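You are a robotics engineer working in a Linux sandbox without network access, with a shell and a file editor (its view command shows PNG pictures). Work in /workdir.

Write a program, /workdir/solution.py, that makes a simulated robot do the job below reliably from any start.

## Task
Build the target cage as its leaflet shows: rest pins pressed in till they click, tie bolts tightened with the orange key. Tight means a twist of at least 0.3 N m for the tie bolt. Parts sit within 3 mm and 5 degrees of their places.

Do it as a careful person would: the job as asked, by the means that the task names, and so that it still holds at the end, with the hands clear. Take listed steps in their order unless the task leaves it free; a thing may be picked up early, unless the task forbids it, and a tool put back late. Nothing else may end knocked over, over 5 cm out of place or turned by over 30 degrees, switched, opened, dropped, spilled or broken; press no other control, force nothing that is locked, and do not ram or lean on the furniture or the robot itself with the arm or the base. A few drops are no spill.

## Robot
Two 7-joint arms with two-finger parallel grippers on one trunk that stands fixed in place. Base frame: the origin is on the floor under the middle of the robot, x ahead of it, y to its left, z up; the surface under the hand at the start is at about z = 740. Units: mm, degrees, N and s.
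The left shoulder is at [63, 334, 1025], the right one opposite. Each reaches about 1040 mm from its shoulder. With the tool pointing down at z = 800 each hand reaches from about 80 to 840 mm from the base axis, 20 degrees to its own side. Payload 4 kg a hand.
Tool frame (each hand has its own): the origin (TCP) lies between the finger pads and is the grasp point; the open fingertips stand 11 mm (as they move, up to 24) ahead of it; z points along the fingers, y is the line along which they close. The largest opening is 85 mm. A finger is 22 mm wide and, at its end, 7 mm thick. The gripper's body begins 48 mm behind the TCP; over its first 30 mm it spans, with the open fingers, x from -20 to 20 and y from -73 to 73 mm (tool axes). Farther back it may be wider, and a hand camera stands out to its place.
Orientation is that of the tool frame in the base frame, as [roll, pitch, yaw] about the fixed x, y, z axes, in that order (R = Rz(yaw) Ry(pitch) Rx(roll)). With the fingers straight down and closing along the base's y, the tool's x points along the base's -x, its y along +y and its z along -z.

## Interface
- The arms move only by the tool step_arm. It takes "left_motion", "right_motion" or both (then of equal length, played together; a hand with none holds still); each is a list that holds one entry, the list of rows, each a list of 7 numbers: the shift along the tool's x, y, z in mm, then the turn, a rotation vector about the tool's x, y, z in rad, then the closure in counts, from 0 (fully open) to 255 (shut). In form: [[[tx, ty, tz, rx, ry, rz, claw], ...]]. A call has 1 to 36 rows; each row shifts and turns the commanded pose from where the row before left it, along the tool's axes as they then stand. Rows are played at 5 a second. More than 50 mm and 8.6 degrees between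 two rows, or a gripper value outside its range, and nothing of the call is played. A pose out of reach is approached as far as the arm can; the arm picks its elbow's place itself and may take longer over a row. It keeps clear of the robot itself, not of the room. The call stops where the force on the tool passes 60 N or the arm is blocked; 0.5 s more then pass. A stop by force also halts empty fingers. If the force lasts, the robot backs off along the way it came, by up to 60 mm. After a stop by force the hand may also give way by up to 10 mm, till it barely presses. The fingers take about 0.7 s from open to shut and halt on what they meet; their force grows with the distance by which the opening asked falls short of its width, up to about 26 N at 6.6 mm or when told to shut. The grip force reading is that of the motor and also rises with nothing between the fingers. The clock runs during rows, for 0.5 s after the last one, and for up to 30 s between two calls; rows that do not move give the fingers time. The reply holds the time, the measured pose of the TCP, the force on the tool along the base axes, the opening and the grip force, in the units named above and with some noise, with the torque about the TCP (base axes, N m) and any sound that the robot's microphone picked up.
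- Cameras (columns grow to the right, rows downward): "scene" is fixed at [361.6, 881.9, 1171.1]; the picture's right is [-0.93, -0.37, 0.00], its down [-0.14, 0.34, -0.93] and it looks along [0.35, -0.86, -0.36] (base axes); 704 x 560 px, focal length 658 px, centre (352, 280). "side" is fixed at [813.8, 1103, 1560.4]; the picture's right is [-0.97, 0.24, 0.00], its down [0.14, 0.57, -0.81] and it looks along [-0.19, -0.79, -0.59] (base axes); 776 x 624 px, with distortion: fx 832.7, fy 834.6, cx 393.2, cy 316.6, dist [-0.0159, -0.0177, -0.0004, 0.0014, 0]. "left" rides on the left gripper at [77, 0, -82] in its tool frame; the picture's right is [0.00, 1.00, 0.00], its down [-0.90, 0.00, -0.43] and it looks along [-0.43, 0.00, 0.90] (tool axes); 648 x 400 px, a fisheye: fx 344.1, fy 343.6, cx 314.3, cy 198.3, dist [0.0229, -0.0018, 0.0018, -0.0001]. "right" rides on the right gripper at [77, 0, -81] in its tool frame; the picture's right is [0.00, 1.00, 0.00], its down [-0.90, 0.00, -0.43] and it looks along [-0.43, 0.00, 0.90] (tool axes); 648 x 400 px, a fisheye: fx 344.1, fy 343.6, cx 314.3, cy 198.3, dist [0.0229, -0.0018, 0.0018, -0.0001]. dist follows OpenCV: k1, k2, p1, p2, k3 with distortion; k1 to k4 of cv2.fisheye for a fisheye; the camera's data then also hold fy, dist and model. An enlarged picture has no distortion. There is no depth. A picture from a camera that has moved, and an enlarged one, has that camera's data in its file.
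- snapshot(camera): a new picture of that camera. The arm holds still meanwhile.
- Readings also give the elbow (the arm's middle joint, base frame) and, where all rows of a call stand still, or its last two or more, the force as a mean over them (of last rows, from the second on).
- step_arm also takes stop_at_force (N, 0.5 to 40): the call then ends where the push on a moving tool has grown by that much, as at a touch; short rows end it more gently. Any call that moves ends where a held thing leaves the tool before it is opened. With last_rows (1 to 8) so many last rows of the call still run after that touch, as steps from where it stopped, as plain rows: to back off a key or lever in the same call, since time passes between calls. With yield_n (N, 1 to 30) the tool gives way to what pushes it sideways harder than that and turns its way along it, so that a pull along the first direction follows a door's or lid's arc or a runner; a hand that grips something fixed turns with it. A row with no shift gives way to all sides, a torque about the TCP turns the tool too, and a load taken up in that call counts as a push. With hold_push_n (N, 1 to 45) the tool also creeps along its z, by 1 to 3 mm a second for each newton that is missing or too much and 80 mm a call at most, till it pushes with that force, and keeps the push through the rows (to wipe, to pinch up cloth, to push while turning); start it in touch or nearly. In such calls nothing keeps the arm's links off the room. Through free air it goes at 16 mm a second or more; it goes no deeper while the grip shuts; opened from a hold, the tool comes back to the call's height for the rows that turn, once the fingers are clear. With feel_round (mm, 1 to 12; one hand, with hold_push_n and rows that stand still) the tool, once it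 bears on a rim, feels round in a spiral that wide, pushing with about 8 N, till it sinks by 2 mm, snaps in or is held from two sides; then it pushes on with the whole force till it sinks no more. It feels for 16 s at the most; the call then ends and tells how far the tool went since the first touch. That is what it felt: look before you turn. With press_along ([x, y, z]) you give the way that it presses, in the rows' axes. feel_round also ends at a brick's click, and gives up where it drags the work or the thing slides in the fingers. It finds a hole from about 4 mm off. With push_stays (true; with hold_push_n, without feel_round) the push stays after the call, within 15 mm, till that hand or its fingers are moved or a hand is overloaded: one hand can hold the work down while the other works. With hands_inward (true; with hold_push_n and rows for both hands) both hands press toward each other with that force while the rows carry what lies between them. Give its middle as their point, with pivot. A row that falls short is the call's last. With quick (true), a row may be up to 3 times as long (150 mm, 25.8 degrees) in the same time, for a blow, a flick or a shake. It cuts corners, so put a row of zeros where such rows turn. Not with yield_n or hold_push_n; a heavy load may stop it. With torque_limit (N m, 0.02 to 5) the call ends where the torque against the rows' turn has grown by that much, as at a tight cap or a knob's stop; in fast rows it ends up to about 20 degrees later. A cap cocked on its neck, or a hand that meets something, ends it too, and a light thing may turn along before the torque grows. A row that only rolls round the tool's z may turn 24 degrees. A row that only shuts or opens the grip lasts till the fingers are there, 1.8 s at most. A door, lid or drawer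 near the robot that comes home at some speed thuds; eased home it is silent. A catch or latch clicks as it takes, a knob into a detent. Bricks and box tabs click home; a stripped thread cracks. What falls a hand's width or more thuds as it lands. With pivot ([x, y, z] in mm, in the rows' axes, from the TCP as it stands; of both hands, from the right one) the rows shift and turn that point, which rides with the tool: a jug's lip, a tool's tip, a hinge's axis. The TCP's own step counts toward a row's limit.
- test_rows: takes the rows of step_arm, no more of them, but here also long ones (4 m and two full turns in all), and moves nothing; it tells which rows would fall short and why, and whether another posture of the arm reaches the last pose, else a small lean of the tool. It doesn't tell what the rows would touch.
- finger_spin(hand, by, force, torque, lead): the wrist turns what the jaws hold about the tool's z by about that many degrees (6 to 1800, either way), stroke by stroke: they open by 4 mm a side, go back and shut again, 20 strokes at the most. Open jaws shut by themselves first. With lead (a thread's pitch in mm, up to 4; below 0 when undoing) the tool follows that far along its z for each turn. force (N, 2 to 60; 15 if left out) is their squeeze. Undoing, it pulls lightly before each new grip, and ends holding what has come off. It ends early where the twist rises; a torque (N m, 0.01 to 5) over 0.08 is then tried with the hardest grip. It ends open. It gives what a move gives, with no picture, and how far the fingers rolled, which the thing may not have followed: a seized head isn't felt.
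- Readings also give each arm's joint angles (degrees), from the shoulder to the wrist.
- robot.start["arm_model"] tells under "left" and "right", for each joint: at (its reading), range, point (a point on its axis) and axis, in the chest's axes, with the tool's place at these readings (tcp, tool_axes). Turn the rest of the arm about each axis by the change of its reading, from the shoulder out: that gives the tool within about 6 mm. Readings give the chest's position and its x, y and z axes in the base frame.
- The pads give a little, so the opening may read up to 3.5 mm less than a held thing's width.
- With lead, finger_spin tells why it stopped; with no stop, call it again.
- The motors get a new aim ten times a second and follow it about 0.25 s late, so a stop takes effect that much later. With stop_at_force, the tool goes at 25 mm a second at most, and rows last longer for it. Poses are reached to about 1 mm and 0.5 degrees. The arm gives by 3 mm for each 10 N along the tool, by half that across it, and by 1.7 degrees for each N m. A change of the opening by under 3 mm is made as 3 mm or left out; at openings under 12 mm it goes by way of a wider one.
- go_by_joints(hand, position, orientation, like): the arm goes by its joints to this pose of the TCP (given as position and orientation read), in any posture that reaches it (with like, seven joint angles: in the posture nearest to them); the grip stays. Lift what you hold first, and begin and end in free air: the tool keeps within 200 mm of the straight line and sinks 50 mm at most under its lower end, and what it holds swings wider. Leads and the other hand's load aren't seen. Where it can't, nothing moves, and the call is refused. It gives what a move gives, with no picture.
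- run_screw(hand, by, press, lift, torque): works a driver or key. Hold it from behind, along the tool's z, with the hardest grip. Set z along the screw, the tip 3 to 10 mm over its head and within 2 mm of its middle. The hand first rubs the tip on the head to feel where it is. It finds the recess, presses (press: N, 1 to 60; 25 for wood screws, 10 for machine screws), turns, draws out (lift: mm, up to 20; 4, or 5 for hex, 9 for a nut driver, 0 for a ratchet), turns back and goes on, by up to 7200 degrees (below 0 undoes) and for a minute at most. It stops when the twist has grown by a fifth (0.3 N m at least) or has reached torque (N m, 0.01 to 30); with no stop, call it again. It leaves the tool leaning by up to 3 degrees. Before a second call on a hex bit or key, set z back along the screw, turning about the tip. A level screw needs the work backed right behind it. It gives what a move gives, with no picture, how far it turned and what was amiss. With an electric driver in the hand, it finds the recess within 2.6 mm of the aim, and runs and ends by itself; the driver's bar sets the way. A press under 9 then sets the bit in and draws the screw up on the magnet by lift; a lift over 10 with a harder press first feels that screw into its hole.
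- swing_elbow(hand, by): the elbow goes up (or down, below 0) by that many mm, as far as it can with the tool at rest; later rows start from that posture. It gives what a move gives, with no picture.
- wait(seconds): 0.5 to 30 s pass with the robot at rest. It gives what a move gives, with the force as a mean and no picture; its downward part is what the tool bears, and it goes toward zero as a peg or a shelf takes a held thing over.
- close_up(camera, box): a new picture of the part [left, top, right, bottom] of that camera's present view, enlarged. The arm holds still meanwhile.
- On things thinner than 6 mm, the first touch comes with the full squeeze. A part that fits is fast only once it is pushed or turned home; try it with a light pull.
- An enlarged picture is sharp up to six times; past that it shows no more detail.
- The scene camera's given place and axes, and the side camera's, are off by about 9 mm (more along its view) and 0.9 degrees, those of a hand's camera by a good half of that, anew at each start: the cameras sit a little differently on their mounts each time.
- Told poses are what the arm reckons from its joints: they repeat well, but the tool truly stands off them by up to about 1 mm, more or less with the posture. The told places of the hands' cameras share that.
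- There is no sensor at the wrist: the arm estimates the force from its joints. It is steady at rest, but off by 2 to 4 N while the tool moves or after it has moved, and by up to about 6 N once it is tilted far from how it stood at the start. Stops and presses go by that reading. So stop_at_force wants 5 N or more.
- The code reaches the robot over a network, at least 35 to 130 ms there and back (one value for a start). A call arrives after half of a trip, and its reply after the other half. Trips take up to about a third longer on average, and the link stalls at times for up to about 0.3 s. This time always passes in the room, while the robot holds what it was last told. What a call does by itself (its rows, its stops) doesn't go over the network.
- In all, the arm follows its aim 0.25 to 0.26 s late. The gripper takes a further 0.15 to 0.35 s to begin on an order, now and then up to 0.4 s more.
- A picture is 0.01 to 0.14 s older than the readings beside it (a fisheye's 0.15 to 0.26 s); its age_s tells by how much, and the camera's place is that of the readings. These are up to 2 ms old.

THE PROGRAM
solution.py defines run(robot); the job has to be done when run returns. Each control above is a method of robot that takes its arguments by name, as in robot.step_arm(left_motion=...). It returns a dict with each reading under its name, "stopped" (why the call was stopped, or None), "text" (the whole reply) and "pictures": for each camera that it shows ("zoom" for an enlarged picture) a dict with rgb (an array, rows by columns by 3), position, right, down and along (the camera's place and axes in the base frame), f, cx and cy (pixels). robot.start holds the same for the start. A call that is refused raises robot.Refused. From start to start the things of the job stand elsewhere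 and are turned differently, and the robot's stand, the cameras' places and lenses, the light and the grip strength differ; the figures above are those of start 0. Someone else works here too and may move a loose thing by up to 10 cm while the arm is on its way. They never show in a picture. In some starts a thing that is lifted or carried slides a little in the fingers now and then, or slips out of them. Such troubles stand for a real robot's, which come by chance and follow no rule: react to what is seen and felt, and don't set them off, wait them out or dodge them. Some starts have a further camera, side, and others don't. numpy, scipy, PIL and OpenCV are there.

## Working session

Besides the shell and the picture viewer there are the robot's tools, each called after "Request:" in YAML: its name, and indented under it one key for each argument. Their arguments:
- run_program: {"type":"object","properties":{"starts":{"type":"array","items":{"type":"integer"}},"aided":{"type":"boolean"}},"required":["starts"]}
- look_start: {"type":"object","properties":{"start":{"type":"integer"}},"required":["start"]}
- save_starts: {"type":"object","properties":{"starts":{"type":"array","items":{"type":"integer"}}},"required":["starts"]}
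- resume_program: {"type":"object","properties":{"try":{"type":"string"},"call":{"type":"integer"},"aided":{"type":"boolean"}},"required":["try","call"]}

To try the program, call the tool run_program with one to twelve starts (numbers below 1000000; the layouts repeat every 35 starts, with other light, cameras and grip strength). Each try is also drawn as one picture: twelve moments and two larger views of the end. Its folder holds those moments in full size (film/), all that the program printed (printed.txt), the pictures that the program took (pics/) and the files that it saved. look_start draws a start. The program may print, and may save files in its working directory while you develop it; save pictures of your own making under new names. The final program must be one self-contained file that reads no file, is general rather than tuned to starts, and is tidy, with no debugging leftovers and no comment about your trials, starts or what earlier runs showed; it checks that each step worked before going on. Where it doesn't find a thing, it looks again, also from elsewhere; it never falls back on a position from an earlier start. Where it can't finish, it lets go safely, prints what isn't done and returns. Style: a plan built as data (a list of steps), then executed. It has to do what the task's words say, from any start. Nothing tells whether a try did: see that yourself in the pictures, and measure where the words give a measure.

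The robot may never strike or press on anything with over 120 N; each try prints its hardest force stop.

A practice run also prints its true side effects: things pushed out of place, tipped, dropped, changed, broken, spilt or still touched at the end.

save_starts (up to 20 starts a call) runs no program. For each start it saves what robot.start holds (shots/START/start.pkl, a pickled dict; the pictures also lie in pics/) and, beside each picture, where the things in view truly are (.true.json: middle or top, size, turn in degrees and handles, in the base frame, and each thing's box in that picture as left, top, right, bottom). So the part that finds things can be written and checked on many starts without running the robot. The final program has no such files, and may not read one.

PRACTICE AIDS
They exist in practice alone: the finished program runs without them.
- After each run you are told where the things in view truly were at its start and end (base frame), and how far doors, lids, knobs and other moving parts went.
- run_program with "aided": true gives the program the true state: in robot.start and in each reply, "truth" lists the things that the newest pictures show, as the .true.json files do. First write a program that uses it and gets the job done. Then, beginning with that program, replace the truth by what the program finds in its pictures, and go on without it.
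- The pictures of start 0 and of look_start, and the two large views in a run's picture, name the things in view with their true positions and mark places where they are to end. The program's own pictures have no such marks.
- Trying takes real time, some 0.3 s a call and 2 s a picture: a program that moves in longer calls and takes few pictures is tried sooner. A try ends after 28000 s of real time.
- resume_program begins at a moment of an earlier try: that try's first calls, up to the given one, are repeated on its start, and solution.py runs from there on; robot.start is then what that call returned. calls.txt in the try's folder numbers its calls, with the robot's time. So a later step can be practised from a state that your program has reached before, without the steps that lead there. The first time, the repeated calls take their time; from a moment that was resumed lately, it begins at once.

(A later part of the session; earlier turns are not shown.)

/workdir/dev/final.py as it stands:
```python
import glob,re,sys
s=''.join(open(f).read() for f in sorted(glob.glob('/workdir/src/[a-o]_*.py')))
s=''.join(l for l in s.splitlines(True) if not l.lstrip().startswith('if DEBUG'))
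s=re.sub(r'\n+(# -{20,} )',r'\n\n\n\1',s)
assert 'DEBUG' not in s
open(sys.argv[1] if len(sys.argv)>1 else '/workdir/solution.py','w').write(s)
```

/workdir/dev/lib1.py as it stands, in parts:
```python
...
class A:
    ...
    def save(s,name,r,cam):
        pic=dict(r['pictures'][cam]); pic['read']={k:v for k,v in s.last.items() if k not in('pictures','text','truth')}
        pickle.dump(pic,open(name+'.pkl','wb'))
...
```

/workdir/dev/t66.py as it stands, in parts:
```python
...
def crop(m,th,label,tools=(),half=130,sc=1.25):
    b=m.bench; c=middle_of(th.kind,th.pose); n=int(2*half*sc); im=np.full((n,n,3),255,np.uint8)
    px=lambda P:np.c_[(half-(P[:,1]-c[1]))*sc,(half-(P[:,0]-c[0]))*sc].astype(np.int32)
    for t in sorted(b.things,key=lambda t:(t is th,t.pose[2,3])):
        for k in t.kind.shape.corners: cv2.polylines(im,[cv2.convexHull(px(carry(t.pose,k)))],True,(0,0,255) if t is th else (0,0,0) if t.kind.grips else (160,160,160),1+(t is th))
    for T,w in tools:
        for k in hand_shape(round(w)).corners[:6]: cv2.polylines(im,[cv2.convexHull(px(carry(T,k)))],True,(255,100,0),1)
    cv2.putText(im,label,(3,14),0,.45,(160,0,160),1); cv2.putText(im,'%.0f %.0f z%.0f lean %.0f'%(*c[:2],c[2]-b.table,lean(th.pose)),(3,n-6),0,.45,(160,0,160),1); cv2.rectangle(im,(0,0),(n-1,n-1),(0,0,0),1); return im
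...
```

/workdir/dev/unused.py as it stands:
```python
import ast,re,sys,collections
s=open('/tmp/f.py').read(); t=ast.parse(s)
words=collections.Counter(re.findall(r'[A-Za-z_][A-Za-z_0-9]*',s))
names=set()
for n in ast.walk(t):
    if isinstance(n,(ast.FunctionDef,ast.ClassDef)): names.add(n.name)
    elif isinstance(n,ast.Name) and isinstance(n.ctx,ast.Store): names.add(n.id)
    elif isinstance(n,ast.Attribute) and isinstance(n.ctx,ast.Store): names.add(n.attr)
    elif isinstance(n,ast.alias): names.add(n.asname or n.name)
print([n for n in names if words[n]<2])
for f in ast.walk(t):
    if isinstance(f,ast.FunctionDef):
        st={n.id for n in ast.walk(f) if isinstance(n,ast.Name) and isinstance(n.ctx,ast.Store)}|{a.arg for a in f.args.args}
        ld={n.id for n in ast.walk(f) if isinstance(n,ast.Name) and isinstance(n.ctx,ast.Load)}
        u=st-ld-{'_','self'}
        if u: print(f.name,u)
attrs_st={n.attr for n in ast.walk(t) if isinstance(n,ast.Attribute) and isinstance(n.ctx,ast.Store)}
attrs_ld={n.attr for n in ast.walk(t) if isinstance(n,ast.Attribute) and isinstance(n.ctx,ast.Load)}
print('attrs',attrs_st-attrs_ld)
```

```bash
cd /workdir; cat src/n_fitting.py src/o_plan.py src/m_rescue.py
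```

```text
# ---------------------------------------------------------------- building and tightening

KEY_TIP = np.array([0.0, 0.0, -KEY_LENGTH])
KEY_STRAIN = 0.72       # the most at which an arm can still turn the key plumb
KEY_TURNS = (0, 30, -45)     # from straight ahead, for one try after another
THREAD_PITCH = 1.25
TIGHT, FIRM = 0.36, 0.5     # N m: the least twist that counts, with a margin for the reading, and the twist aimed at
KEY_STIFFNESS, KEY_PLAY = 0.18, 6.0     # N m a degree; degrees


def key_strains(arm, tops):
    """How hard it is for the arm to hold the key plumb on bolt heads at these points."""
    ahead = level(azimuth(tops - arm.shoulder))
    tools = np.zeros((*tops.shape[:-1], 4, 4))
    tools[..., :3, 0], tools[..., :3, 2], tools[..., :3, 3] = ahead, -UP, tops + UP * (KEY_LENGTH + 14)
    return arm.strain(tools)


def rolled(arm, angle):
    """The arm's aim, turned about the shaft of the key that it holds."""
    tip = pose(carry(arm.held, KEY_TIP))
    return arm.aim @ tip @ turn("z", angle) @ inverse(tip)


class Fitter(Rescuer):
    """Does the steps of the job, one move at a time."""

    def occupant(self, k):
        return self.bench.occupant(self.bench.the(PLATE), self.seats[k][1])

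    def is_seated(self, k):
        return self.occupant(k) is not None and self.occupant(k).seated

    def install(self, k):
        """One more move toward having a part home in seat k; what has fallen onto the plate goes first."""
        kind, places = self.seats[k][0], self.places(k)
        for stray in self.strays():
            if stray.kind is kind and not self.occupant(k) and self.carry_out(self.move_toward(stray, places)):
                return
            middle = self.bench.the(PLATE).pose[None, :3, 3]
            if self.clear_away(stray, middle) or self.slide_away(stray) or self.open_cage(stray):
                return
        if self.occupant(k):
            self.confirm(self.occupant(k), places)
        elif not self.carry_out(self.next_move(k)):
            self.get_at([thing for thing in self.bench.loose() if thing.kind is kind], places)

    def confirm(self, thing, places):
        """Looks from close by at a part that was merely found in its seat; a pin is set in anew, to hear it click."""
        plate, local = min(places, key=lambda place: np.linalg.norm(twist_between(place[1], thing.local)[3:]))
        move = next(filter(self.can_do, self.options(thing, [(plate, local)], 30)), None)
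        if move is None:
            raise Trouble(f"the {thing.kind.name} in the cage is out of reach")
        if thing.kind is PIN:
            self.carry_out((move, places))
        else:
            self.go(move.arm, hover_over(thing.kind, thing.pose, move.take), move.opening)
            self.inspect(move.arm, thing, local)

    def bring_plate_in_reach(self):
        """One more move toward that: a part out of the plate's way, or the slide itself."""
        plate, loose = self.bench.the(PLATE), [thing for thing in self.bench.loose() if not thing.holder]
        shifts = np.array([length * level(angle) for length in range(10, 130, 10) for angle in np.arange(0.0, 360, 15)])
        costs = 2 * self.reach_costs(shifts) + np.linalg.norm(shifts, axis=1) / 25
        goals = [shifted(plate.pose, shifts[k]) for k in np.argsort(costs)[:np.isfinite(costs).sum()]]
        for poses in itertools.islice(slides(self.bench, goals, self.home, loose), 1):
            points = place_points(poses, PLATE.shape.skin(9.0)).reshape(-1, 3)[::3]
            if any(self.clear_away(thing, points) for thing in loose if gap_to(thing, points) < 15):
                return
        self.must_slide_cage(goals)

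    def key_takes(self, arm):
        """Ways for the arm to draw the key from the rack with the fingers plumb."""
        key = self.bench.the(KEY)
        places = [(key.holder, key.local)]
        return list(itertools.islice(moves(self.bench, [(arm, 0.0)], key, places, tilts=[0.0]), 4))

    def key_is_home(self):
        return any(key.holder is self.bench.the(RACK) for key in self.bench.all(KEY))

    def stow_key(self):
        key, places = self.bench.the(KEY), free_holes(self.bench, KEY)
        if self.active.load is key:
            self.put(self.active, places)
        elif not self.carry_out(self.move_toward(key, places)):
            self.get_at([key], places)

    def bring_near(self, bolt, arms):
        """Slides the cage to where one of the arms reaches this bolt, and as many of the other slack ones as may be."""
        plate = self.bench.the(PLATE)
        ways = list(itertools.product(np.arange(0.0, 360, 8), np.arange(15.0, 300, 15), range(-45, 46, 15)))
        goals = np.array([shifted(plate.pose, level(angle) * length) @ turn("z", spin) for angle, length, spin in ways])
        slack = np.array([other.local[:3, 3] for other in [bolt, *self.bench.all(BOLT)] if not other.tight])
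        tops = place_points(goals, slack)
        strains = np.array([key_strains(arm, tops) for arm in arms]).reshape(len(arms), *tops.shape[:2])
        costs = np.sum(5 * (strains > KEY_STRAIN - 0.1), 2) + 3 * np.minimum(strains, 1).max(2) ** 2
        costs = np.where(strains[..., 0] < KEY_STRAIN - 0.06, costs, np.inf).min(0, initial=np.inf)
        costs += [length / 80 + abs(spin) / 30 for _, length, spin in ways]
        self.must_slide_cage(goals[np.argsort(costs)[:np.isfinite(costs).sum()]])

    def is_tight(self, k):
        return self.occupant(k) is not None and self.occupant(k).tight

    def tighten(self, k):
        """One more move toward having the bolt in seat k tight."""
        bolt, key = self.occupant(k), self.bench.the(KEY)
        top = bolt.pose[None, :3, 3]
        if self.active.load is key and key_strains(self.active, top)[0] < KEY_STRAIN:
            return self.turn_key(self.active, bolt)
        if not self.key_is_home():
            return self.stow_key()
        takes = {arm: ways for arm in self.usable if (ways := self.key_takes(arm))}
        slack = np.array([other.pose[:3, 3] for other in self.bench.all(BOLT) if not other.tight])
        for arm in sorted(takes, key=lambda arm: np.minimum(key_strains(arm, slack), 2).sum()):
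            if key_strains(arm, top)[0] < KEY_STRAIN - 0.02:
                self.call_on(arm)
                if arm.is_wound:
                    self.unwind(arm)
                if move := next(filter(self.can_do, takes[arm]), None):
                    return self.take(move)
        return self.bring_near(bolt, list(takes))

    def set_key(self, arm, bolt):
        """Brings the key's tip just over the bolt's head. False if the key has slid or swung in the fingers."""
        def over(top, height):
            tool = tool_pose((0, 0, 0), azimuth(top - arm.shoulder) + KEY_TURNS[bolt.misses % len(KEY_TURNS)])
            return shifted(tool, top + UP * height - carry(tool @ arm.held, KEY_TIP))

        if arm.is_flipped:
            self.unwind(arm)
        self.focus = bolt.pose[:3, 3]
        sight = over(self.focus, 14)
        if distance(sight, arm.aim) < 25:
            arm.rise(max(0.0, sight[2, 3] - arm.aim[2, 3]))
            arm.glide(between(arm.aim, sight, 45, 8, arm.heading(arm.aim, present=True), arm.heading(sight)))
        else:
            self.go(arm, sight)
        points = np.vstack([around(KEY, arm.tool @ arm.held), self.focus + 20 * level(np.arange(0.0, 360, 45))])
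        views, seen = self.study(arm, points, bolt.holder, bolt)
        prior, screens = spread(1.5, 0.7, 0.5, 5), self.bench.screens([bolt])
        fit = fit_shape(BOLT.shape, seen @ bolt.local, views[:1], prior, 3.0, screens)
        if DEBUG: DEBUG("bolt", fit.merit, fit.count, fit.pose[:3, 3] - (seen @ bolt.local)[:3, 3], "tip", carry(arm.held, KEY_TIP), off_plumb(arm.held))
        tip = carry(arm.held, KEY_TIP)
        if np.linalg.norm(tip[:2]) > 4 or tip[2] > KEY_LENGTH + 18 or off_plumb(arm.held) > 4:
            return False
        arm.glide(between(arm.aim, over((fit.pose if fit.merit > 0.3 else seen @ bolt.local)[:3, 3], 6)))
        return True

    def try_bolt(self, arm):
        """With the key in the bolt: turns on in small steps, as far as the grip allows; gives the twist borne."""
        arm.creep(raised(arm.aim, -10), TOUCH)
        opening, twists = arm.opening, [0.0] * 4
        for _ in range(25):
            arm.play([rolled(arm, 2.0)])
            twists.append(arm.twist)
            if DEBUG: DEBUG("roll", arm.twist, arm.opening - opening, arm.force, twist_between(arm.aim, arm.tool)[[2, 5]] * (1, 57.3), arm.reading[arm.name + "_joint angles"][6], arm.reading["stopped"] or "", arm.heard)
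            if np.mean(twists[-2:]) > FIRM or arm.opening > opening + 1.5 or arm.reading["stopped"]:
                borne = np.mean(twists[-2:])
                break
        else:
            borne = np.mean(twists[-5:])
        wound_up = max(borne, twists[-1], 0) / KEY_STIFFNESS + 2.6 * max(arm.opening - opening - 0.3, 0)
        arm.play([rolled(arm, -share * (wound_up + KEY_PLAY / 2)) for share in (0.5, 1.0)])
        return borne

    def draw_key(self, arm, bolt):
        """Out of the bolt's head, rocking it so that it can't bind; a look then shows if the cage has stayed down."""
        start = arm.aim
        for middle in (0, -2.5, 2.5):
            arm.glide([raised(rolled(arm, middle + 2 * (-1) ** (k // 2)), 0.5 * k + 0.1 * max(k - 10, 0) ** 2)
                       for k in range(18)])
            with contextlib.suppress(Trouble):
                return self.study(arm, around(KEY, arm.tool @ arm.held), bolt.holder, bolt)
            arm.creep(start, TOUCH)
        raise Trouble("the key does not come out of the bolt")

    def turn_key(self, arm, bolt):
        if not self.set_key(arm, bolt):
            return self.stow_key()
        reply = arm.take_reading(self.robot.run_screw(hand=arm.name, by=1500, press=10, lift=5, torque=0.45), 1.0)
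        if DEBUG: DEBUG("screw", reply["text"].replace("\n", " | "))
        self.check_load(arm)
        sunk = reply.get("turned", 0) / 360 * THREAD_PITCH
        bolt.local = raised(bolt.local, -min(sunk, bolt.local[2, 3] - BOLT_SEATS[0][2, 3] + BOLT_TRAVEL))
        if reply["stopped"] and "no recess" not in reply["stopped"]:
            bolt.tight = self.try_bolt(arm) > TIGHT
            return self.draw_key(arm, bolt)
        arm.rise(12, 4)
        bolt.misses += bool(reply["stopped"])
        if reply["stopped"] and bolt.misses % len(KEY_TURNS) == 0:
            raise Trouble("the key does not find the bolt's recess")


# ---------------------------------------------------------------- the plan

@dataclass
class Step:
    title: str
    is_done: callable
    advance: callable       # one move toward being done
    moves_left: int = 30
    troubles_left: int = 10


def make_plan(fitter):
    """The leaflet's steps in their order, and what they need before and after."""
    numbers = itertools.count()
    pins, lower_posts, long_bars, upper_posts, short_bars, bolts = ([next(numbers) for _ in seats] for _, seats in CAGE)

    def for_each(seats, title, is_done=fitter.is_seated, advance=fitter.install):
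        return [Step(f"{title} ({n} of {len(seats)})", functools.partial(is_done, k), functools.partial(advance, k))
                for n, k in enumerate(seats, 1)]

    return [
        Step("find all things", fitter.has_surveyed, fitter.survey, troubles_left=3),
        Step("take stock after a surprise", lambda: fitter.is_sure, fitter.take_stock, moves_left=80, troubles_left=4),
        *for_each(pins, "press in a rest pin"),
        Step("bring the plate within reach", fitter.plate_is_in_reach, fitter.bring_plate_in_reach),
        *for_each(lower_posts, "stand a lower post"),
        *for_each(long_bars, "lay a long bar"),
        *for_each(upper_posts, "stand an upper post"),
        *for_each(short_bars, "lay a short bar"),
        *for_each(bolts, "drop in a tie bolt"),
        *for_each(bolts, "tighten a tie bolt", fitter.is_tight, fitter.tighten),
        Step("put the key back", fitter.key_is_home, fitter.stow_key),
        Step("slide the cage back", fitter.cage_is_home, fitter.slide_cage_home),
    ]


def execute(fitter, plan):
    """Works on the first step that is not done, so that what comes undone is done again; gives the steps left."""
    while step := next((step for step in plan if not step.is_done()), None):
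        if not step.moves_left or not step.troubles_left:
            return [other for other in plan if not (fitter.has_surveyed() and other.is_done())]
        step.moves_left -= 1
        if DEBUG: DEBUG("step", step.title, fitter)
        try:
            step.advance()
        except Exception as trouble:    # whatever went wrong, the bench is looked over before the work goes on
            print(f"{step.title}: {trouble}")
            if DEBUG: DEBUG("trouble", trouble)
            step.troubles_left -= 1
            fitter.is_sure = False
    return []


def run(robot):
    fitter = Fitter(robot)
    left = execute(fitter, make_plan(fitter))
    fitter.withdraw()
    if left:
        print("Not done: " + "; ".join(step.title for step in left))
    else:
        print("The cage is built and its bolts are tight.")


# ---------------------------------------------------------------- getting at parts in tight spots

GRAZE = 5.0
SHOVE_FORCE = 12.0      # N


def gap_to(thing, points):
    """The least distance, as seen from above."""
    return np.linalg.norm((carry(thing.pose, thing.kind.shape.skin(7.0))[:, None] - points)[..., :2], axis=-1).min()


def free_runs(bench, thing):
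    """For one level direction after another, the shifts by which the part can go that way and stay on the table."""
    points = carry(raised(thing.pose, 1.5), thing.kind.shape.skin(7.0))
    others = [other for other in bench.things if other is not thing and distance(other.pose, thing.pose) < 500]
    points = points[~inside(others, points, -1.0)]
    middle = points.mean(0)
    lengthwise = azimuth(np.linalg.svd((points - middle)[:, :2], full_matrices=False)[2][0])
    for angle in (*range(0, 360, 15), -7, 7, 173, 187):
        shifts = np.arange(6.0, 200, 6)[:, None] * level(lengthwise + angle)
        barred = inside(others, (points + shifts[:, None]).reshape(-1, 3), -1.5).reshape(len(shifts), -1).any(1)
        barred |= bench.overhang(middle + shifts) > max(bench.overhang(middle), -15) + 15
        yield shifts[:np.argmax(np.r_[barred, True])]


def ways_out(bench, arms, thing):
    """Shifts, the shortest first, after which the part lies in the open; they go a little farther than need be."""
    kind, relief, found = thing.kind, bench.relief([thing]), []
    flat = laid_flat(kind, thing.pose)
    flat = raised(flat, bench.table - lowest(kind, flat))
    takes = [(tool, carry(tool, hand_shape(round(hold.grip.width + TAKE_PLAY), round(hold.grip.width)).hull))
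             for hold, tool, _ in ways_to_take(kind, flat, (-20.0, 0.0, 25.0, 50.0))]
    tools, hands = (np.array(column) for column in zip(*takes))
    for shifts in filter(len, free_runs(bench, thing)):
        there = np.array([pose(shift) for shift in shifts])[:, None] @ tools
        reached = np.any([np.isfinite(posture_costs(arm, there, 60)) for arm, _ in arms], 0)
        roomy = np.any(reached & (relief.gap(hands + shifts[:, None, None], 1) > 0.8), 1)
        first = next((k for k in np.flatnonzero(roomy) if not covers(bench, thing, shifts[k])), None)
        if first is not None:
            last = max(k for k in np.flatnonzero(roomy) if k <= first + 4)
            found.append((np.linalg.norm(shifts[first]) + 15 * (first + 4 - last), shifts[last]))
    return [shift for _, shift in sorted(found, key=lambda pair: pair[0])]


def snatches(bench, arms, thing, draws):
    """Moves, the best first, that get hold of a part, askew or off its middle, and draw it by one of the shifts."""
    kind, T = thing.kind, thing.pose
    slopes = {grip: abs(T[2, :3] @ grip.across) for grip in kind.grips if not grip.headroom}
    least = {grip: min(slopes[other] for other in slopes if other.point == grip.point and other.width == grip.width)
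             for grip in slopes}
    grips = [grip for grip in slopes if slopes[grip] <= min(least[grip], 0.72)]
    holds = [Hold(grip, way + skew, tilt, shift) for grip in grips for way in (90, -90) for tilt in TILTS[1::2]
             for skew in ((0, -20, 20, -40, 40) if grip.width < 30 else (0, -12, 12)) for shift in (0, -7, 7)]
    ways = [(hold, tool) for hold in holds if (tool := hold.tool(kind, T)) is not None]
    if not ways:
        return
    awkward = np.array([hold.grip.cost + abs(abs(hold.way) - 90) / 15 + abs(hold.shift) / 10 + 4 * slopes[hold.grip]
                        for hold, _ in ways])
    costs = np.array([cost + awkward + posture_costs(arm, np.array([tool for _, tool in ways]), 60)
                      for arm, cost in arms])
    whole, relief = bench.relief(), bench.relief([thing])
    for flat in np.argsort(costs, axis=None)[:np.isfinite(costs).sum()]:
        a, w = np.unravel_index(flat, costs.shape)
        (hold, tool), width = ways[w], ways[w][0].grip.width
        if room_cost(relief, tool, width, NARROW_PLAY) == np.inf or not fits_in_hand(kind, inverse(tool) @ T):
            continue
        play = next((play for play in (7, 12, 18, 25, 35, 48) if width + play <= WIDE_OPEN and
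                     whole.gap(carry(tool, hand_points(width + play)), 0) > 0), None)
        for draw in draws if play and room_cost(relief, tool, width, play) < np.inf else ():
            if relief.gap(place_points(sweep(tool, shifted(tool, draw)), hand_points(width)), 0).min() > 0.8:
                yield Move(costs[a, w], arms[a][0], thing, hold, tool, None, shifted(tool, draw), width + play)
                break


def shoves(bench, arms, thing):
    """Moves, the best first, on which the shut fingers push the part out into the open."""
    skin = carry(thing.pose, thing.kind.shape.skin(3.0))
    middle, whole, relief, hand = skin.mean(0), bench.relief(), bench.relief([thing]), hand_points(SHUT)
    for shift in ways_out(bench, arms, thing):
        way, side, found = unit(shift), np.cross(UP, unit(shift)), []
        for off, quarter, tilt in itertools.product((0, -5, 5), range(4), (0, 25, -20, 45)):
            lane = skin[np.abs((skin - middle) @ side - off) < 13]
            tips = middle + off * side + way * (np.min((lane - middle) @ way) - 19)
            first = tool_pose(tips, azimuth(way) + 90 * quarter, tilt) @ pose((0, 0, -finger_tip(SHUT)))
            last = shifted(first, shift + 8 * way)
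            sink = relief.gap(place_points(sweep(first, last), hand_shape(SHUT).hull), 0).min() - 2
            first, last = raised(first, -sink), raised(last, -sink)
            bite = np.max(lane[(lane - tips) @ way < 40, 2]) - (tips[2] - sink - 6 * abs(np.sin(np.radians(tilt))))
            starts_clear = bite > 3 and whole.gap(carry(first, hand), 0) > 0
            if starts_clear and relief.gap(place_points(sweep(first, last), hand), 0).min() > 0:
                cost = abs(off) / 5 + 4 / bite + abs(tilt) / 40 + 0.3 * (quarter % 2)
                found += [Move(cost + more + posture_costs(arm, np.array([first, last]), 60).max(),
                               arm, thing, None, first, None, last, SHUT) for arm, more in arms]
        yield from sorted((move for move in found if np.isfinite(move.cost)), key=lambda move: move.cost)[:4]


class Rescuer(Slider):
    """Gets at parts that lie where the fingers can't take them in the usual way, as after a fall."""

    def can_try(self, move):
        return not self.is_bad(move) and \
            self.can_reach(move.arm, raised(move.take, 45), move.opening, [move.take, move.put, raised(move.put, 60)])

    def go_down_to(self, move):
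        thing = move.thing
        self.focus = middle_of(thing.kind, thing.pose)
        self.go(move.arm, raised(move.take, 45), move.opening)
        view = move.arm.look(around(thing.kind, thing.pose))
        fit = free_fit(self.bench, thing.kind, thing.pose, view, self.bench.screens([thing]))
        if DEBUG: DEBUG("before", thing.kind.name, fit.merit, fit.count, fit.shown, twist_between(thing.pose, fit.pose) * (1, 1, 1, 57.3, 57.3, 57.3), thing.kind.shape, fit.pose)
        if fit.merit < 0.3 and fit.shown > 60:
            self.bench.things.remove(thing)
            raise Trouble(f"the {thing.kind.name} is not where it was")
        self.reach_down(move.arm, move.take)

    def snatch(self, move):
        """Gets hold of the part, draws it out from under what covers it, and lays it down in the open."""
        arm, thing = move.arm, move.thing
        self.go_down_to(move)
        if arm.grip(SHUT) < 4:
            raise Trouble(f"the fingers did not get the {thing.kind.name}")
        arm.load, arm.held = thing, inverse(arm.tool) @ thing.pose
        drawn = arm.play(between(arm.aim, raised(move.put, 1), 5), stop_at_force=SHOVE_FORCE)
        thing.pose = arm.tool @ arm.held
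        if not drawn:
            self.let_go(arm)
            raise Trouble(f"the {thing.kind.name} does not come out")
        self.lift(arm)
        self.set_down(arm)

    def shove(self, move):
        arm = move.arm
        self.go_down_to(move)
        arm.play(between(arm.aim, raised(move.put, arm.aim[2, 3] - move.put[2, 3]), 5), stop_at_force=SHOVE_FORCE)
        arm.play([shifted(arm.aim, 4 * unit((move.take - move.put)[:3, 3]))])
        arm.rise(50)
        self.bench.things.remove(move.thing)
        self.focus, self.is_sure = (self.focus + arm.tool[:3, 3]) / 2, False

    def dislodge(self, thing):
        """Brings a part that lies loose out into the open, somehow; False if it finds no way."""
        bench, arms = self.bench, self.arm_costs()
        if thing.holder:
            return False
        draws = ways_out(bench, arms, thing) if covers(bench, thing) else [np.zeros(3)]
        for act, options in ((self.snatch, snatches(bench, arms, thing, draws)),
                             (self.shove, shoves(bench, arms, thing))):
            if move := next(filter(self.can_try, itertools.islice(options, 25)), None):
                if DEBUG: DEBUG("dislodge", act.__name__, thing.kind.name, thing.pose[:3, 3], move.cost, tool_angles(move.take), (move.put - move.take)[:3, 3])
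                act(move)
                return True
        return False

    def clear_away(self, thing, points):
        """Takes the part to a stop that is well away from the points; False if it finds no way."""
        found = self.stage(thing, lambda there: min(self.last_effort(there), 8) + 4 * (gap_to(there, points) < 90))
        return self.carry_out(found) or self.dislodge(thing)

    def strays(self):
        """The loose parts that lie on or over the plate, or that the cage bars the way to."""
        return [thing for thing in self.bench.loose() if thing.hemmed_in or
                self.over_plate(carry(thing.pose, thing.kind.shape.skin(7.0))).any()]

    def over_plate(self, points):
        return np.all(np.abs(carry(inverse(self.bench.the(PLATE).pose), points)[..., :2]) < (96, 51), -1)

    def slide_away(self, thing):
        """Slides the cage away from a part beside it, if bolts hold it together; False if that gains nothing."""
        plate, middle = self.bench.the(PLATE), middle_of(thing.kind, thing.pose)
        if self.over_plate(middle) or sum(part.kind is BOLT for part in self.bench.cage()) < 2:
            return False
        outline, outward = carry(plate.pose, PLATE.shape.skin(9.0)[::3]), level(azimuth(plate.pose[:3, 3]))
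        shifts = np.vstack([np.zeros(3), *(length * level(np.arange(0.0, 360, 15)) for length in range(40, 200, 20))])
        gaps = np.array([min(gap_to(thing, outline + shift), 90) for shift in shifts])
        costs = np.linalg.norm(shifts, axis=1) / 6 + np.maximum(shifts @ outward, 0) / 2 - gaps
        goals = [shifted(plate.pose, shifts[k]) for k in np.argsort(costs) if gaps[k] > gaps[0] + 25]
        if not self.slide_cage(goals, [thing] * bool(covers(self.bench, thing))):
            return False
        self.focus, self.is_sure = middle, False
        return True

    def open_cage(self, thing):
        """Takes a part off the cage again, the nearest to the thing that is free on top; False if that can't help."""
        cage, points = self.bench.cage(), carry(thing.pose, thing.kind.shape.hull[::4])
        parts = sorted((part for part in cage if part.kind is not PIN), key=lambda part: gap_to(part, points))
        thing.hemmed_in = thing.kind is not KEY and bool(parts) and gap_to(parts[0], points) < 70
        on_top = (part for part in parts if not any(rests_on(other, part) for other in cage))
        return thing.hemmed_in and any(self.clear_away(part, points) for part in on_top)

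    def graze_leaflet(self, thing, places):
        """For a part that stands beside the leaflet: a move on which the hand may graze its edge."""
        leaflet = self.bench.the(LEAFLET)
        leaflet.pose = leaflet.pose @ pose((-GRAZE * np.sign(carry(inverse(leaflet.pose), thing.pose[:3, 3])[0]), 0, 0))
        return self.move_toward(thing, places)

    def get_at(self, things, places):
        """When none of the things can be brought to the places: the first remedy that there is, from the mildest on."""
        stuck = [thing for thing in things if not self.options(thing, self.spots_for(thing), 1)]
        outlines = [carry(thing.pose, thing.kind.shape.hull[::4]) for thing in things]
        points = np.vstack([*outlines, pose_of(places[0])[:3, 3]])
        near = sorted((thing for thing in self.bench.loose() if thing not in things and gap_to(thing, points) < 60),
                      key=lambda thing: (bool(thing.holder), thing.kind is KEY, gap_to(thing, points)))
        remedies = [(self.dislodge, stuck),
                    (self.slide_away, stuck),
                    (lambda thing: self.clear_away(thing, points), near),
                    (lambda thing: self.carry_out(self.graze_leaflet(thing, places)), things[:1]),
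                    (self.dislodge, [thing for thing in things if thing not in stuck]),
                    (self.open_cage, stuck)]
        if not any(remedy(thing) for remedy, subjects in remedies for thing in subjects):
            raise Trouble(f"there is no way to bring a {things[0].kind.name} to its place")
```

```bash
cd /workdir; ls runs | tail -14; ls runs/034_start126 runs/034_start126/film; python3 dev/final.py /tmp/f.py; python3 dev/unused.py; awk 'length>120' /tmp/f.py; wc -l /tmp/f.py; python3 -c "
from PIL import Image; import glob
for f in glob.glob('runs/034_start126/film/*')[:20]+glob.glob('runs/034_start126/*.png'): print(f, Image.open(f).size)"
```

```text
032_start124
033_start73
034_start126
034_start127
034_start128
034_start129
034_start131
034_start132
034_start134
034_start135
034_start136
034_start137
034_start138
034_start145
runs/034_start126:
calls.txt
film
film.png
pics
printed.txt
solution.py

runs/034_start126/film:
00_0s.png
01_41s.png
02_83s.png
03_138s.png
04_203s.png
05_287s.png
06_398s.png
07_557s.png
08_824s.png
09_1044s.png
10_1240s.png
11_1407s.png
['run']
attrs set()
3065 /tmp/f.py
runs/034_start126/film/11_1407s.png (640, 400)
runs/034_start126/film/08_824s.png (640, 400)
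runs/034_start126/film/02_83s.png (640, 400)
runs/034_start126/film/06_398s.png (640, 400)
runs/034_start126/film/04_203s.png (640, 400)
runs/034_start126/film/03_138s.png (640, 400)
runs/034_start126/film/01_41s.png (640, 400)
runs/034_start126/film/09_1044s.png (640, 400)
runs/034_start126/film/00_0s.png (640, 400)
runs/034_start126/film/10_1240s.png (640, 400)
runs/034_start126/film/05_287s.png (640, 400)
runs/034_start126/film/07_557s.png (640, 400)
runs/034_start126/film.png (1280, 1000)
```

```bash
cd /workdir; python3 - <<'EOF'
from PIL import Image, ImageDraw
import glob
fs=sorted(glob.glob('runs/034_start*/film.png'))
print(fs)
for k in range(2):
    W=Image.new('RGB',(1280,1200))
    ims=fs[k*6:k*6+6]
    W=Image.new('RGB',(1920,1200))
    for i,f in enumerate(ims):
        im=Image.open(f).convert('RGB').crop((0,600,1280,1000)).resize((960,300))
        W.paste(im,((i%2)*960,(i//2)*300))
        ImageDraw.Draw(W).text(((i%2)*960+4,(i//2)*300+285),f.split('/')[1],fill=(255,255,0))
    W.crop((0,0,1920,900)).save(f'v/e{k}.png')
EOF
```

```text
['runs/034_start126/film.png', 'runs/034_start127/film.png', 'runs/034_start128/film.png', 'runs/034_start129/film.png', 'runs/034_start131/film.png', 'runs/034_start132/film.png', 'runs/034_start134/film.png', 'runs/034_start135/film.png', 'runs/034_start136/film.png', 'runs/034_start137/film.png', 'runs/034_start138/film.png', 'runs/034_start145/film.png']
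```

View /workdir/runs/034_start126/film.png

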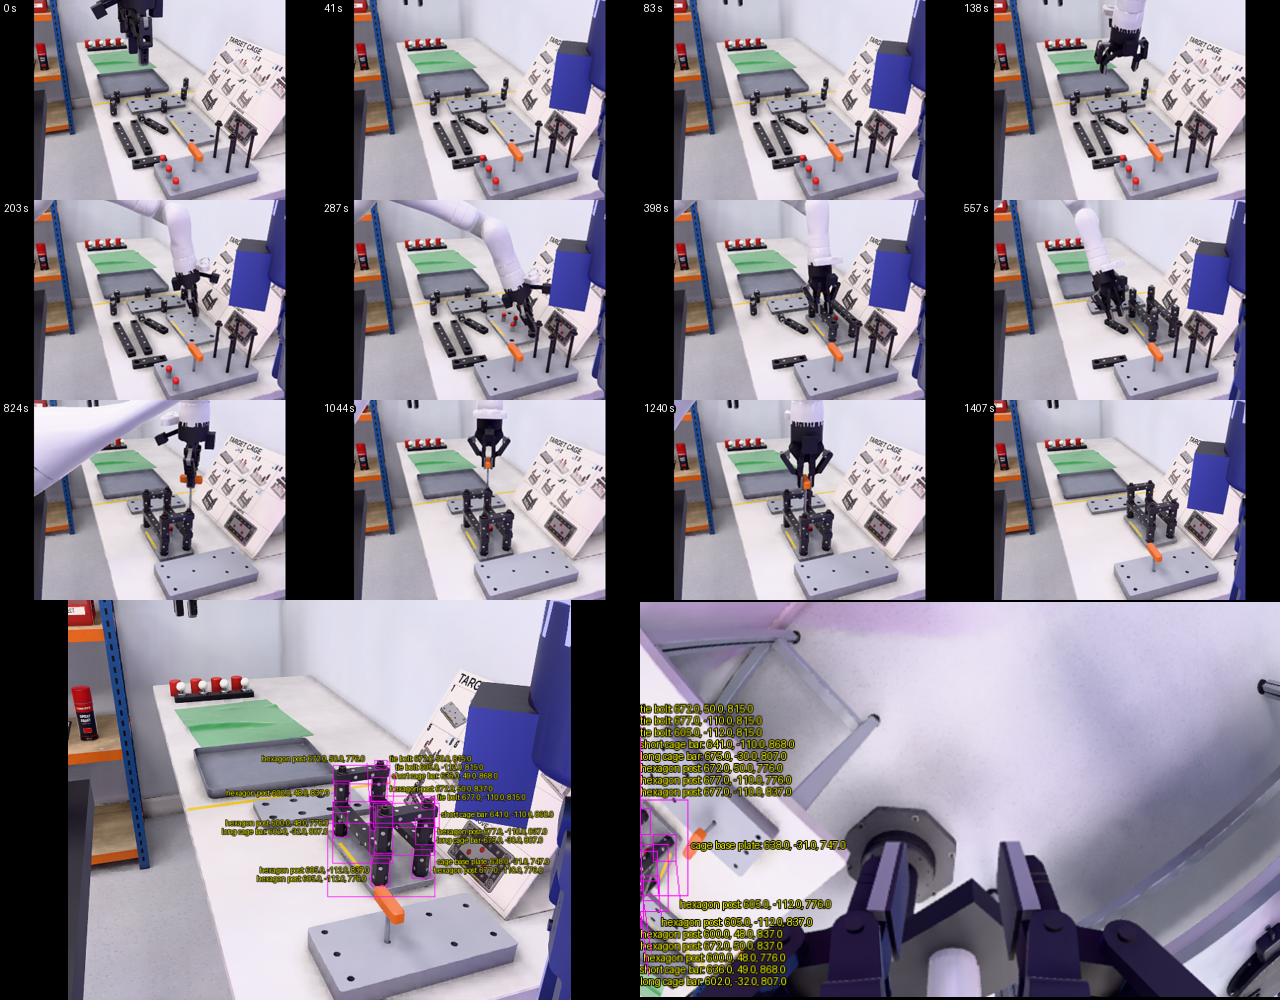

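```bash
cd /workdir; cat dev/m1.py; ls runs/034_start126/pics | tail -12; tail -30 runs/034_start126/calls.txt | cut -c1-140; cat runs/034_start126/printed.txt | tail
```

```text
import sys,glob,os,re
from PIL import Image, ImageDraw
run,t0,t1,cols,w=sys.argv[1],float(sys.argv[2]),float(sys.argv[3]),int(sys.argv[4]),int(sys.argv[5])
step=int(sys.argv[6]) if len(sys.argv)>6 else 1
calls=[l.split() for l in open(f'/workdir/runs/{run}/calls.txt')]
pc=[c for c in calls if c[3] in('close_up','snapshot')]
pics=sorted((p for p in glob.glob(f'/workdir/runs/{run}/pics/*.png') if not os.path.basename(p).startswith('000_')),key=lambda p:int(os.path.basename(p).split('_')[0]))
print(len(pc),len(pics))
sel=[(c,p) for c,p in zip(pc,pics) if t0<=float(c[1])<=t1][::step]
rows=-(-len(sel)//cols)
im=Image.new('RGB',(cols*w,rows*w))
for i,(c,p) in enumerate(sel):
    a=Image.open(p).convert('RGB'); a.thumbnail((w,w)); ImageDraw.Draw(a).text((2,2),f'c{c[0]} t{c[1]} {os.path.basename(p)}',fill=(255,0,0)); im.paste(a,((i%cols)*w,(i//cols)*w))
im.save('/workdir/v/a.png'); print(len(sel))
703_zoom.json
703_zoom.png
704_zoom.json
704_zoom.png
708_zoom.json
708_zoom.png
717_right.json
717_right.png
718_zoom.json
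718_zoom.png
719_zoom.json
719_zoom.png
638 1370.4 s close_up
639 1371.0 s close_up
640 1371.4 s test_rows
641 1375.0 s step_arm
642 1375.0 s close_up
643 1375.7 s close_up
644 1377.2 s step_arm
645 1381.2 s step_arm
646 1382.2 s step_arm
647 1383.3 s step_arm
648 1384.9 s step_arm
649 1385.0 s close_up
650 1385.1 s close_up
651 1386.5 s test_rows
652 1386.6 s test_rows
653 1389.6 s step_arm
654 1389.7 s close_up
655 1390.9 s step_arm
656 1393.3 s step_arm
657 1394.7 s step_arm
658 1396.8 s step_arm
659 1397.6 s step_arm
660 1398.3 s step_arm
661 1399.5 s step_arm
662 1401.1 s step_arm
663 1401.2 s snapshot
664 1401.4 s close_up
665 1401.5 s close_up
666 1402.0 s test_rows
667 1407.1 s step_arm
The cage is built and its bolts are tight.
```

```bash
cd /workdir; cat > dev/m9.py <<'EOF'
import sys,glob,os,json
from PIL import Image, ImageDraw
runs=sys.argv[2:]; H=300
W=Image.new('RGB',(1800,H*((len(runs)+1)//2)))
for i,run in enumerate(runs):
    pics=sorted(glob.glob(f'/workdir/runs/{run}/pics/*_zoom.png'),key=lambda p:int(os.path.basename(p).split('_')[0]))
    end=Image.open(sorted(glob.glob(f'/workdir/runs/{run}/film/*.png'))[-1]).convert('RGB').crop((170,70,570,400))
    x=(i%2)*900
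    for k,a in enumerate([end]+[Image.open(p).convert('RGB') for p in (pics[-4],pics[-2])]):
        a.thumbnail((300,H)); W.paste(a,(x+300*k,(i//2)*H))
    ImageDraw.Draw(W).text((x+3,(i//2)*H+260),run,fill=(255,255,0))
W.save(sys.argv[1])
EOF
python3 dev/m9.py v/e0.png $(ls runs | grep ^034 | head -6); python3 dev/m9.py v/e1.png $(ls runs | grep ^034 | tail -6); tail -qn1 runs/034*/printed.txt | cut -c1-150
```

```text
The cage is built and its bolts are tight.
The cage is built and its bolts are tight.
The cage is built and its bolts are tight.
The cage is built and its bolts are tight.
The cage is built and its bolts are tight.
The cage is built and its bolts are tight.
The cage is built and its bolts are tight.
The cage is built and its bolts are tight.
The cage is built and its bolts are tight.
The cage is built and its bolts are tight.
The cage is built and its bolts are tight.
Not done: take stock after a surprise; drop in a tie bolt (4 of 4); tighten a tie bolt (1 of 4); tighten a tie bolt (2 of 4); tighten a tie bolt (3 of
```

View /workdir/v/e0.png

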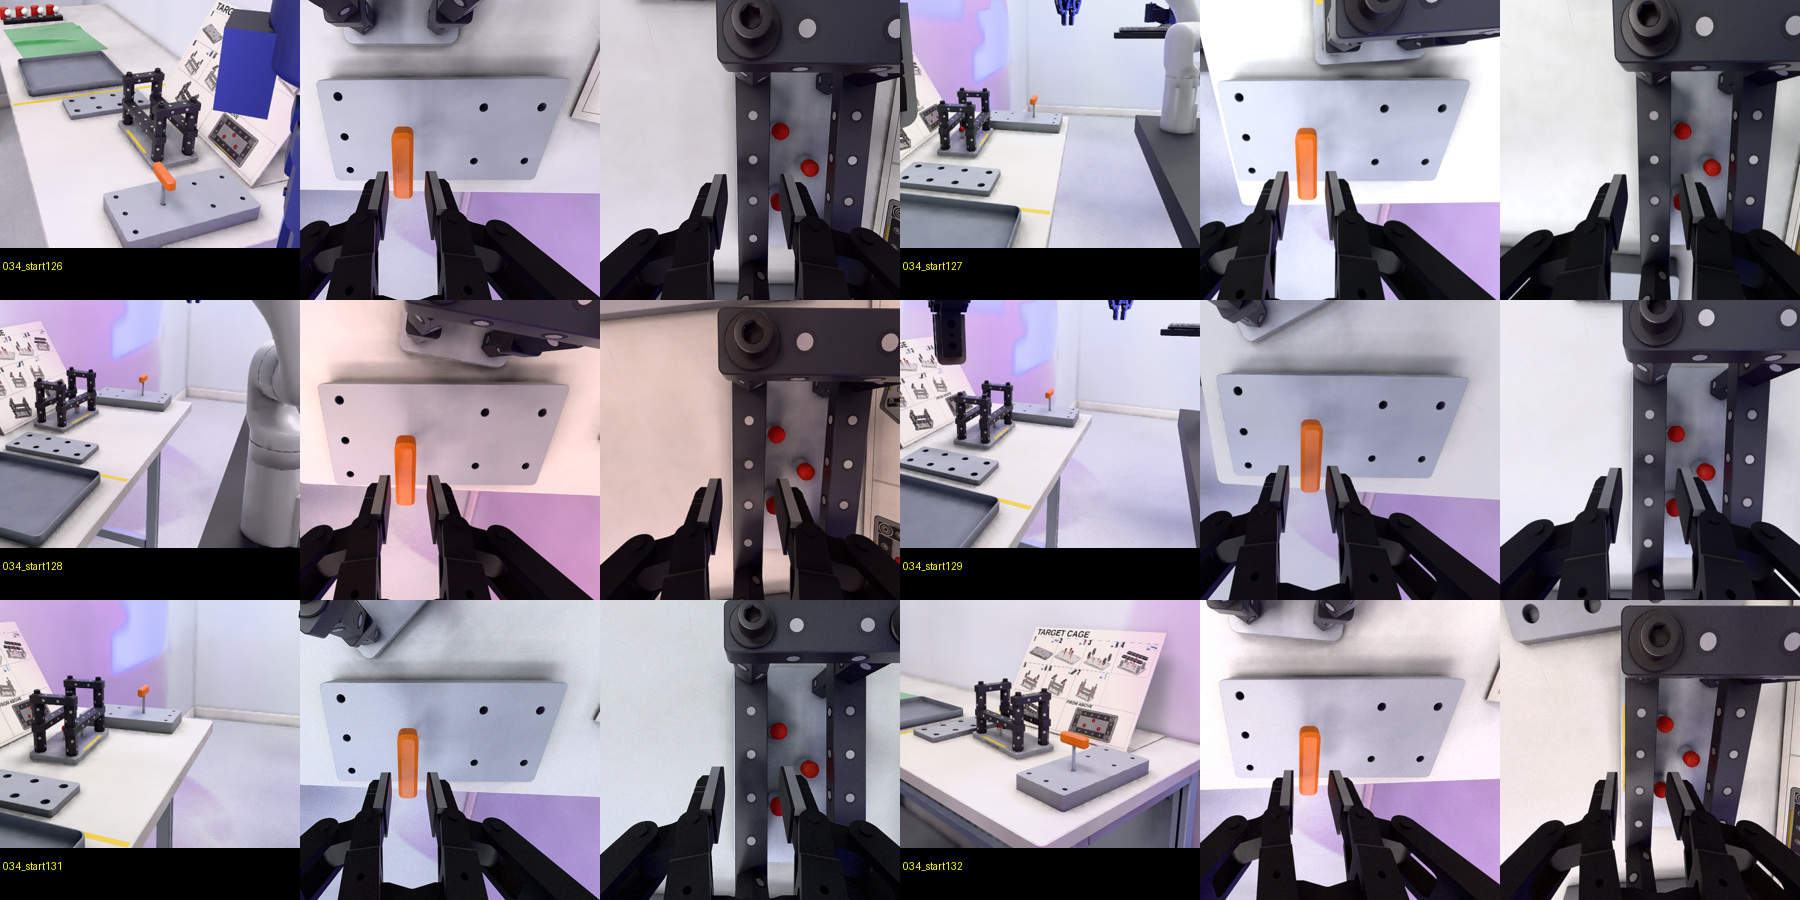

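View /workdir/v/e1.png

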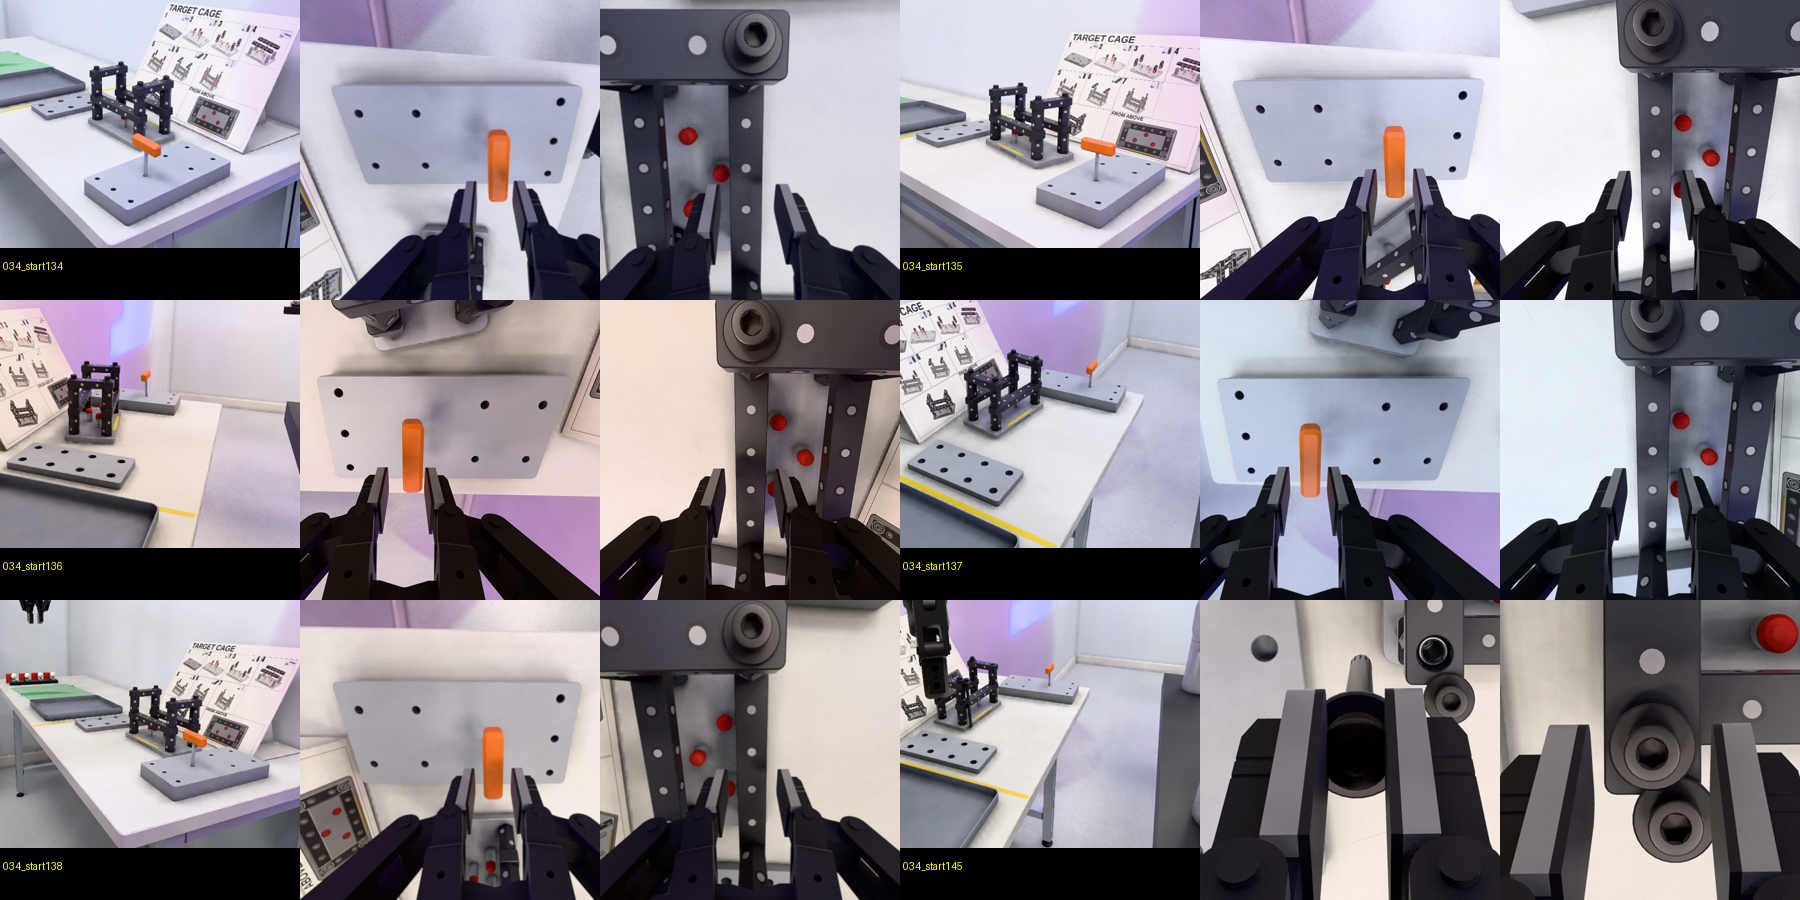

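```bash
cd /workdir; python3 dev/final.py; cp solution.py dev/final_v2.py; cp -r src /tmp/src_v2; python3 -c "
import solution; print(solution.run)"; rm -rf __pycache__; diff dev/final_v1.py solution.py | grep -c '^[<>]'; grep -nE "DEBUG|open\(|pickle|truth|start [0-9]" solution.py | head; sed -n 1,30p solution.py
```

```text
<function run at 0x7fadf81e2340>
41
"""Builds the target cage: rest pins, two storeys of posts and bars, tie bolts.

All lengths are mm and all angles degrees, unless a name says otherwise. Poses are 4 x 4 matrices in the base frame.
"""
import contextlib
import functools
import heapq
import itertools
from dataclasses import dataclass, field

import cv2
import numpy as np
from scipy.optimize import linear_sum_assignment
from scipy.spatial import ConvexHull
from scipy.spatial.transform import Rotation

UP = np.array([0.0, 0.0, 1.0])


class Trouble(Exception):
    """A step did not work out."""


# ---------------------------------------------------------------- geometry

def unit(v):
    v = np.asarray(v, float)
    return v / np.maximum(np.linalg.norm(v, axis=-1, keepdims=True), 1e-12)
```

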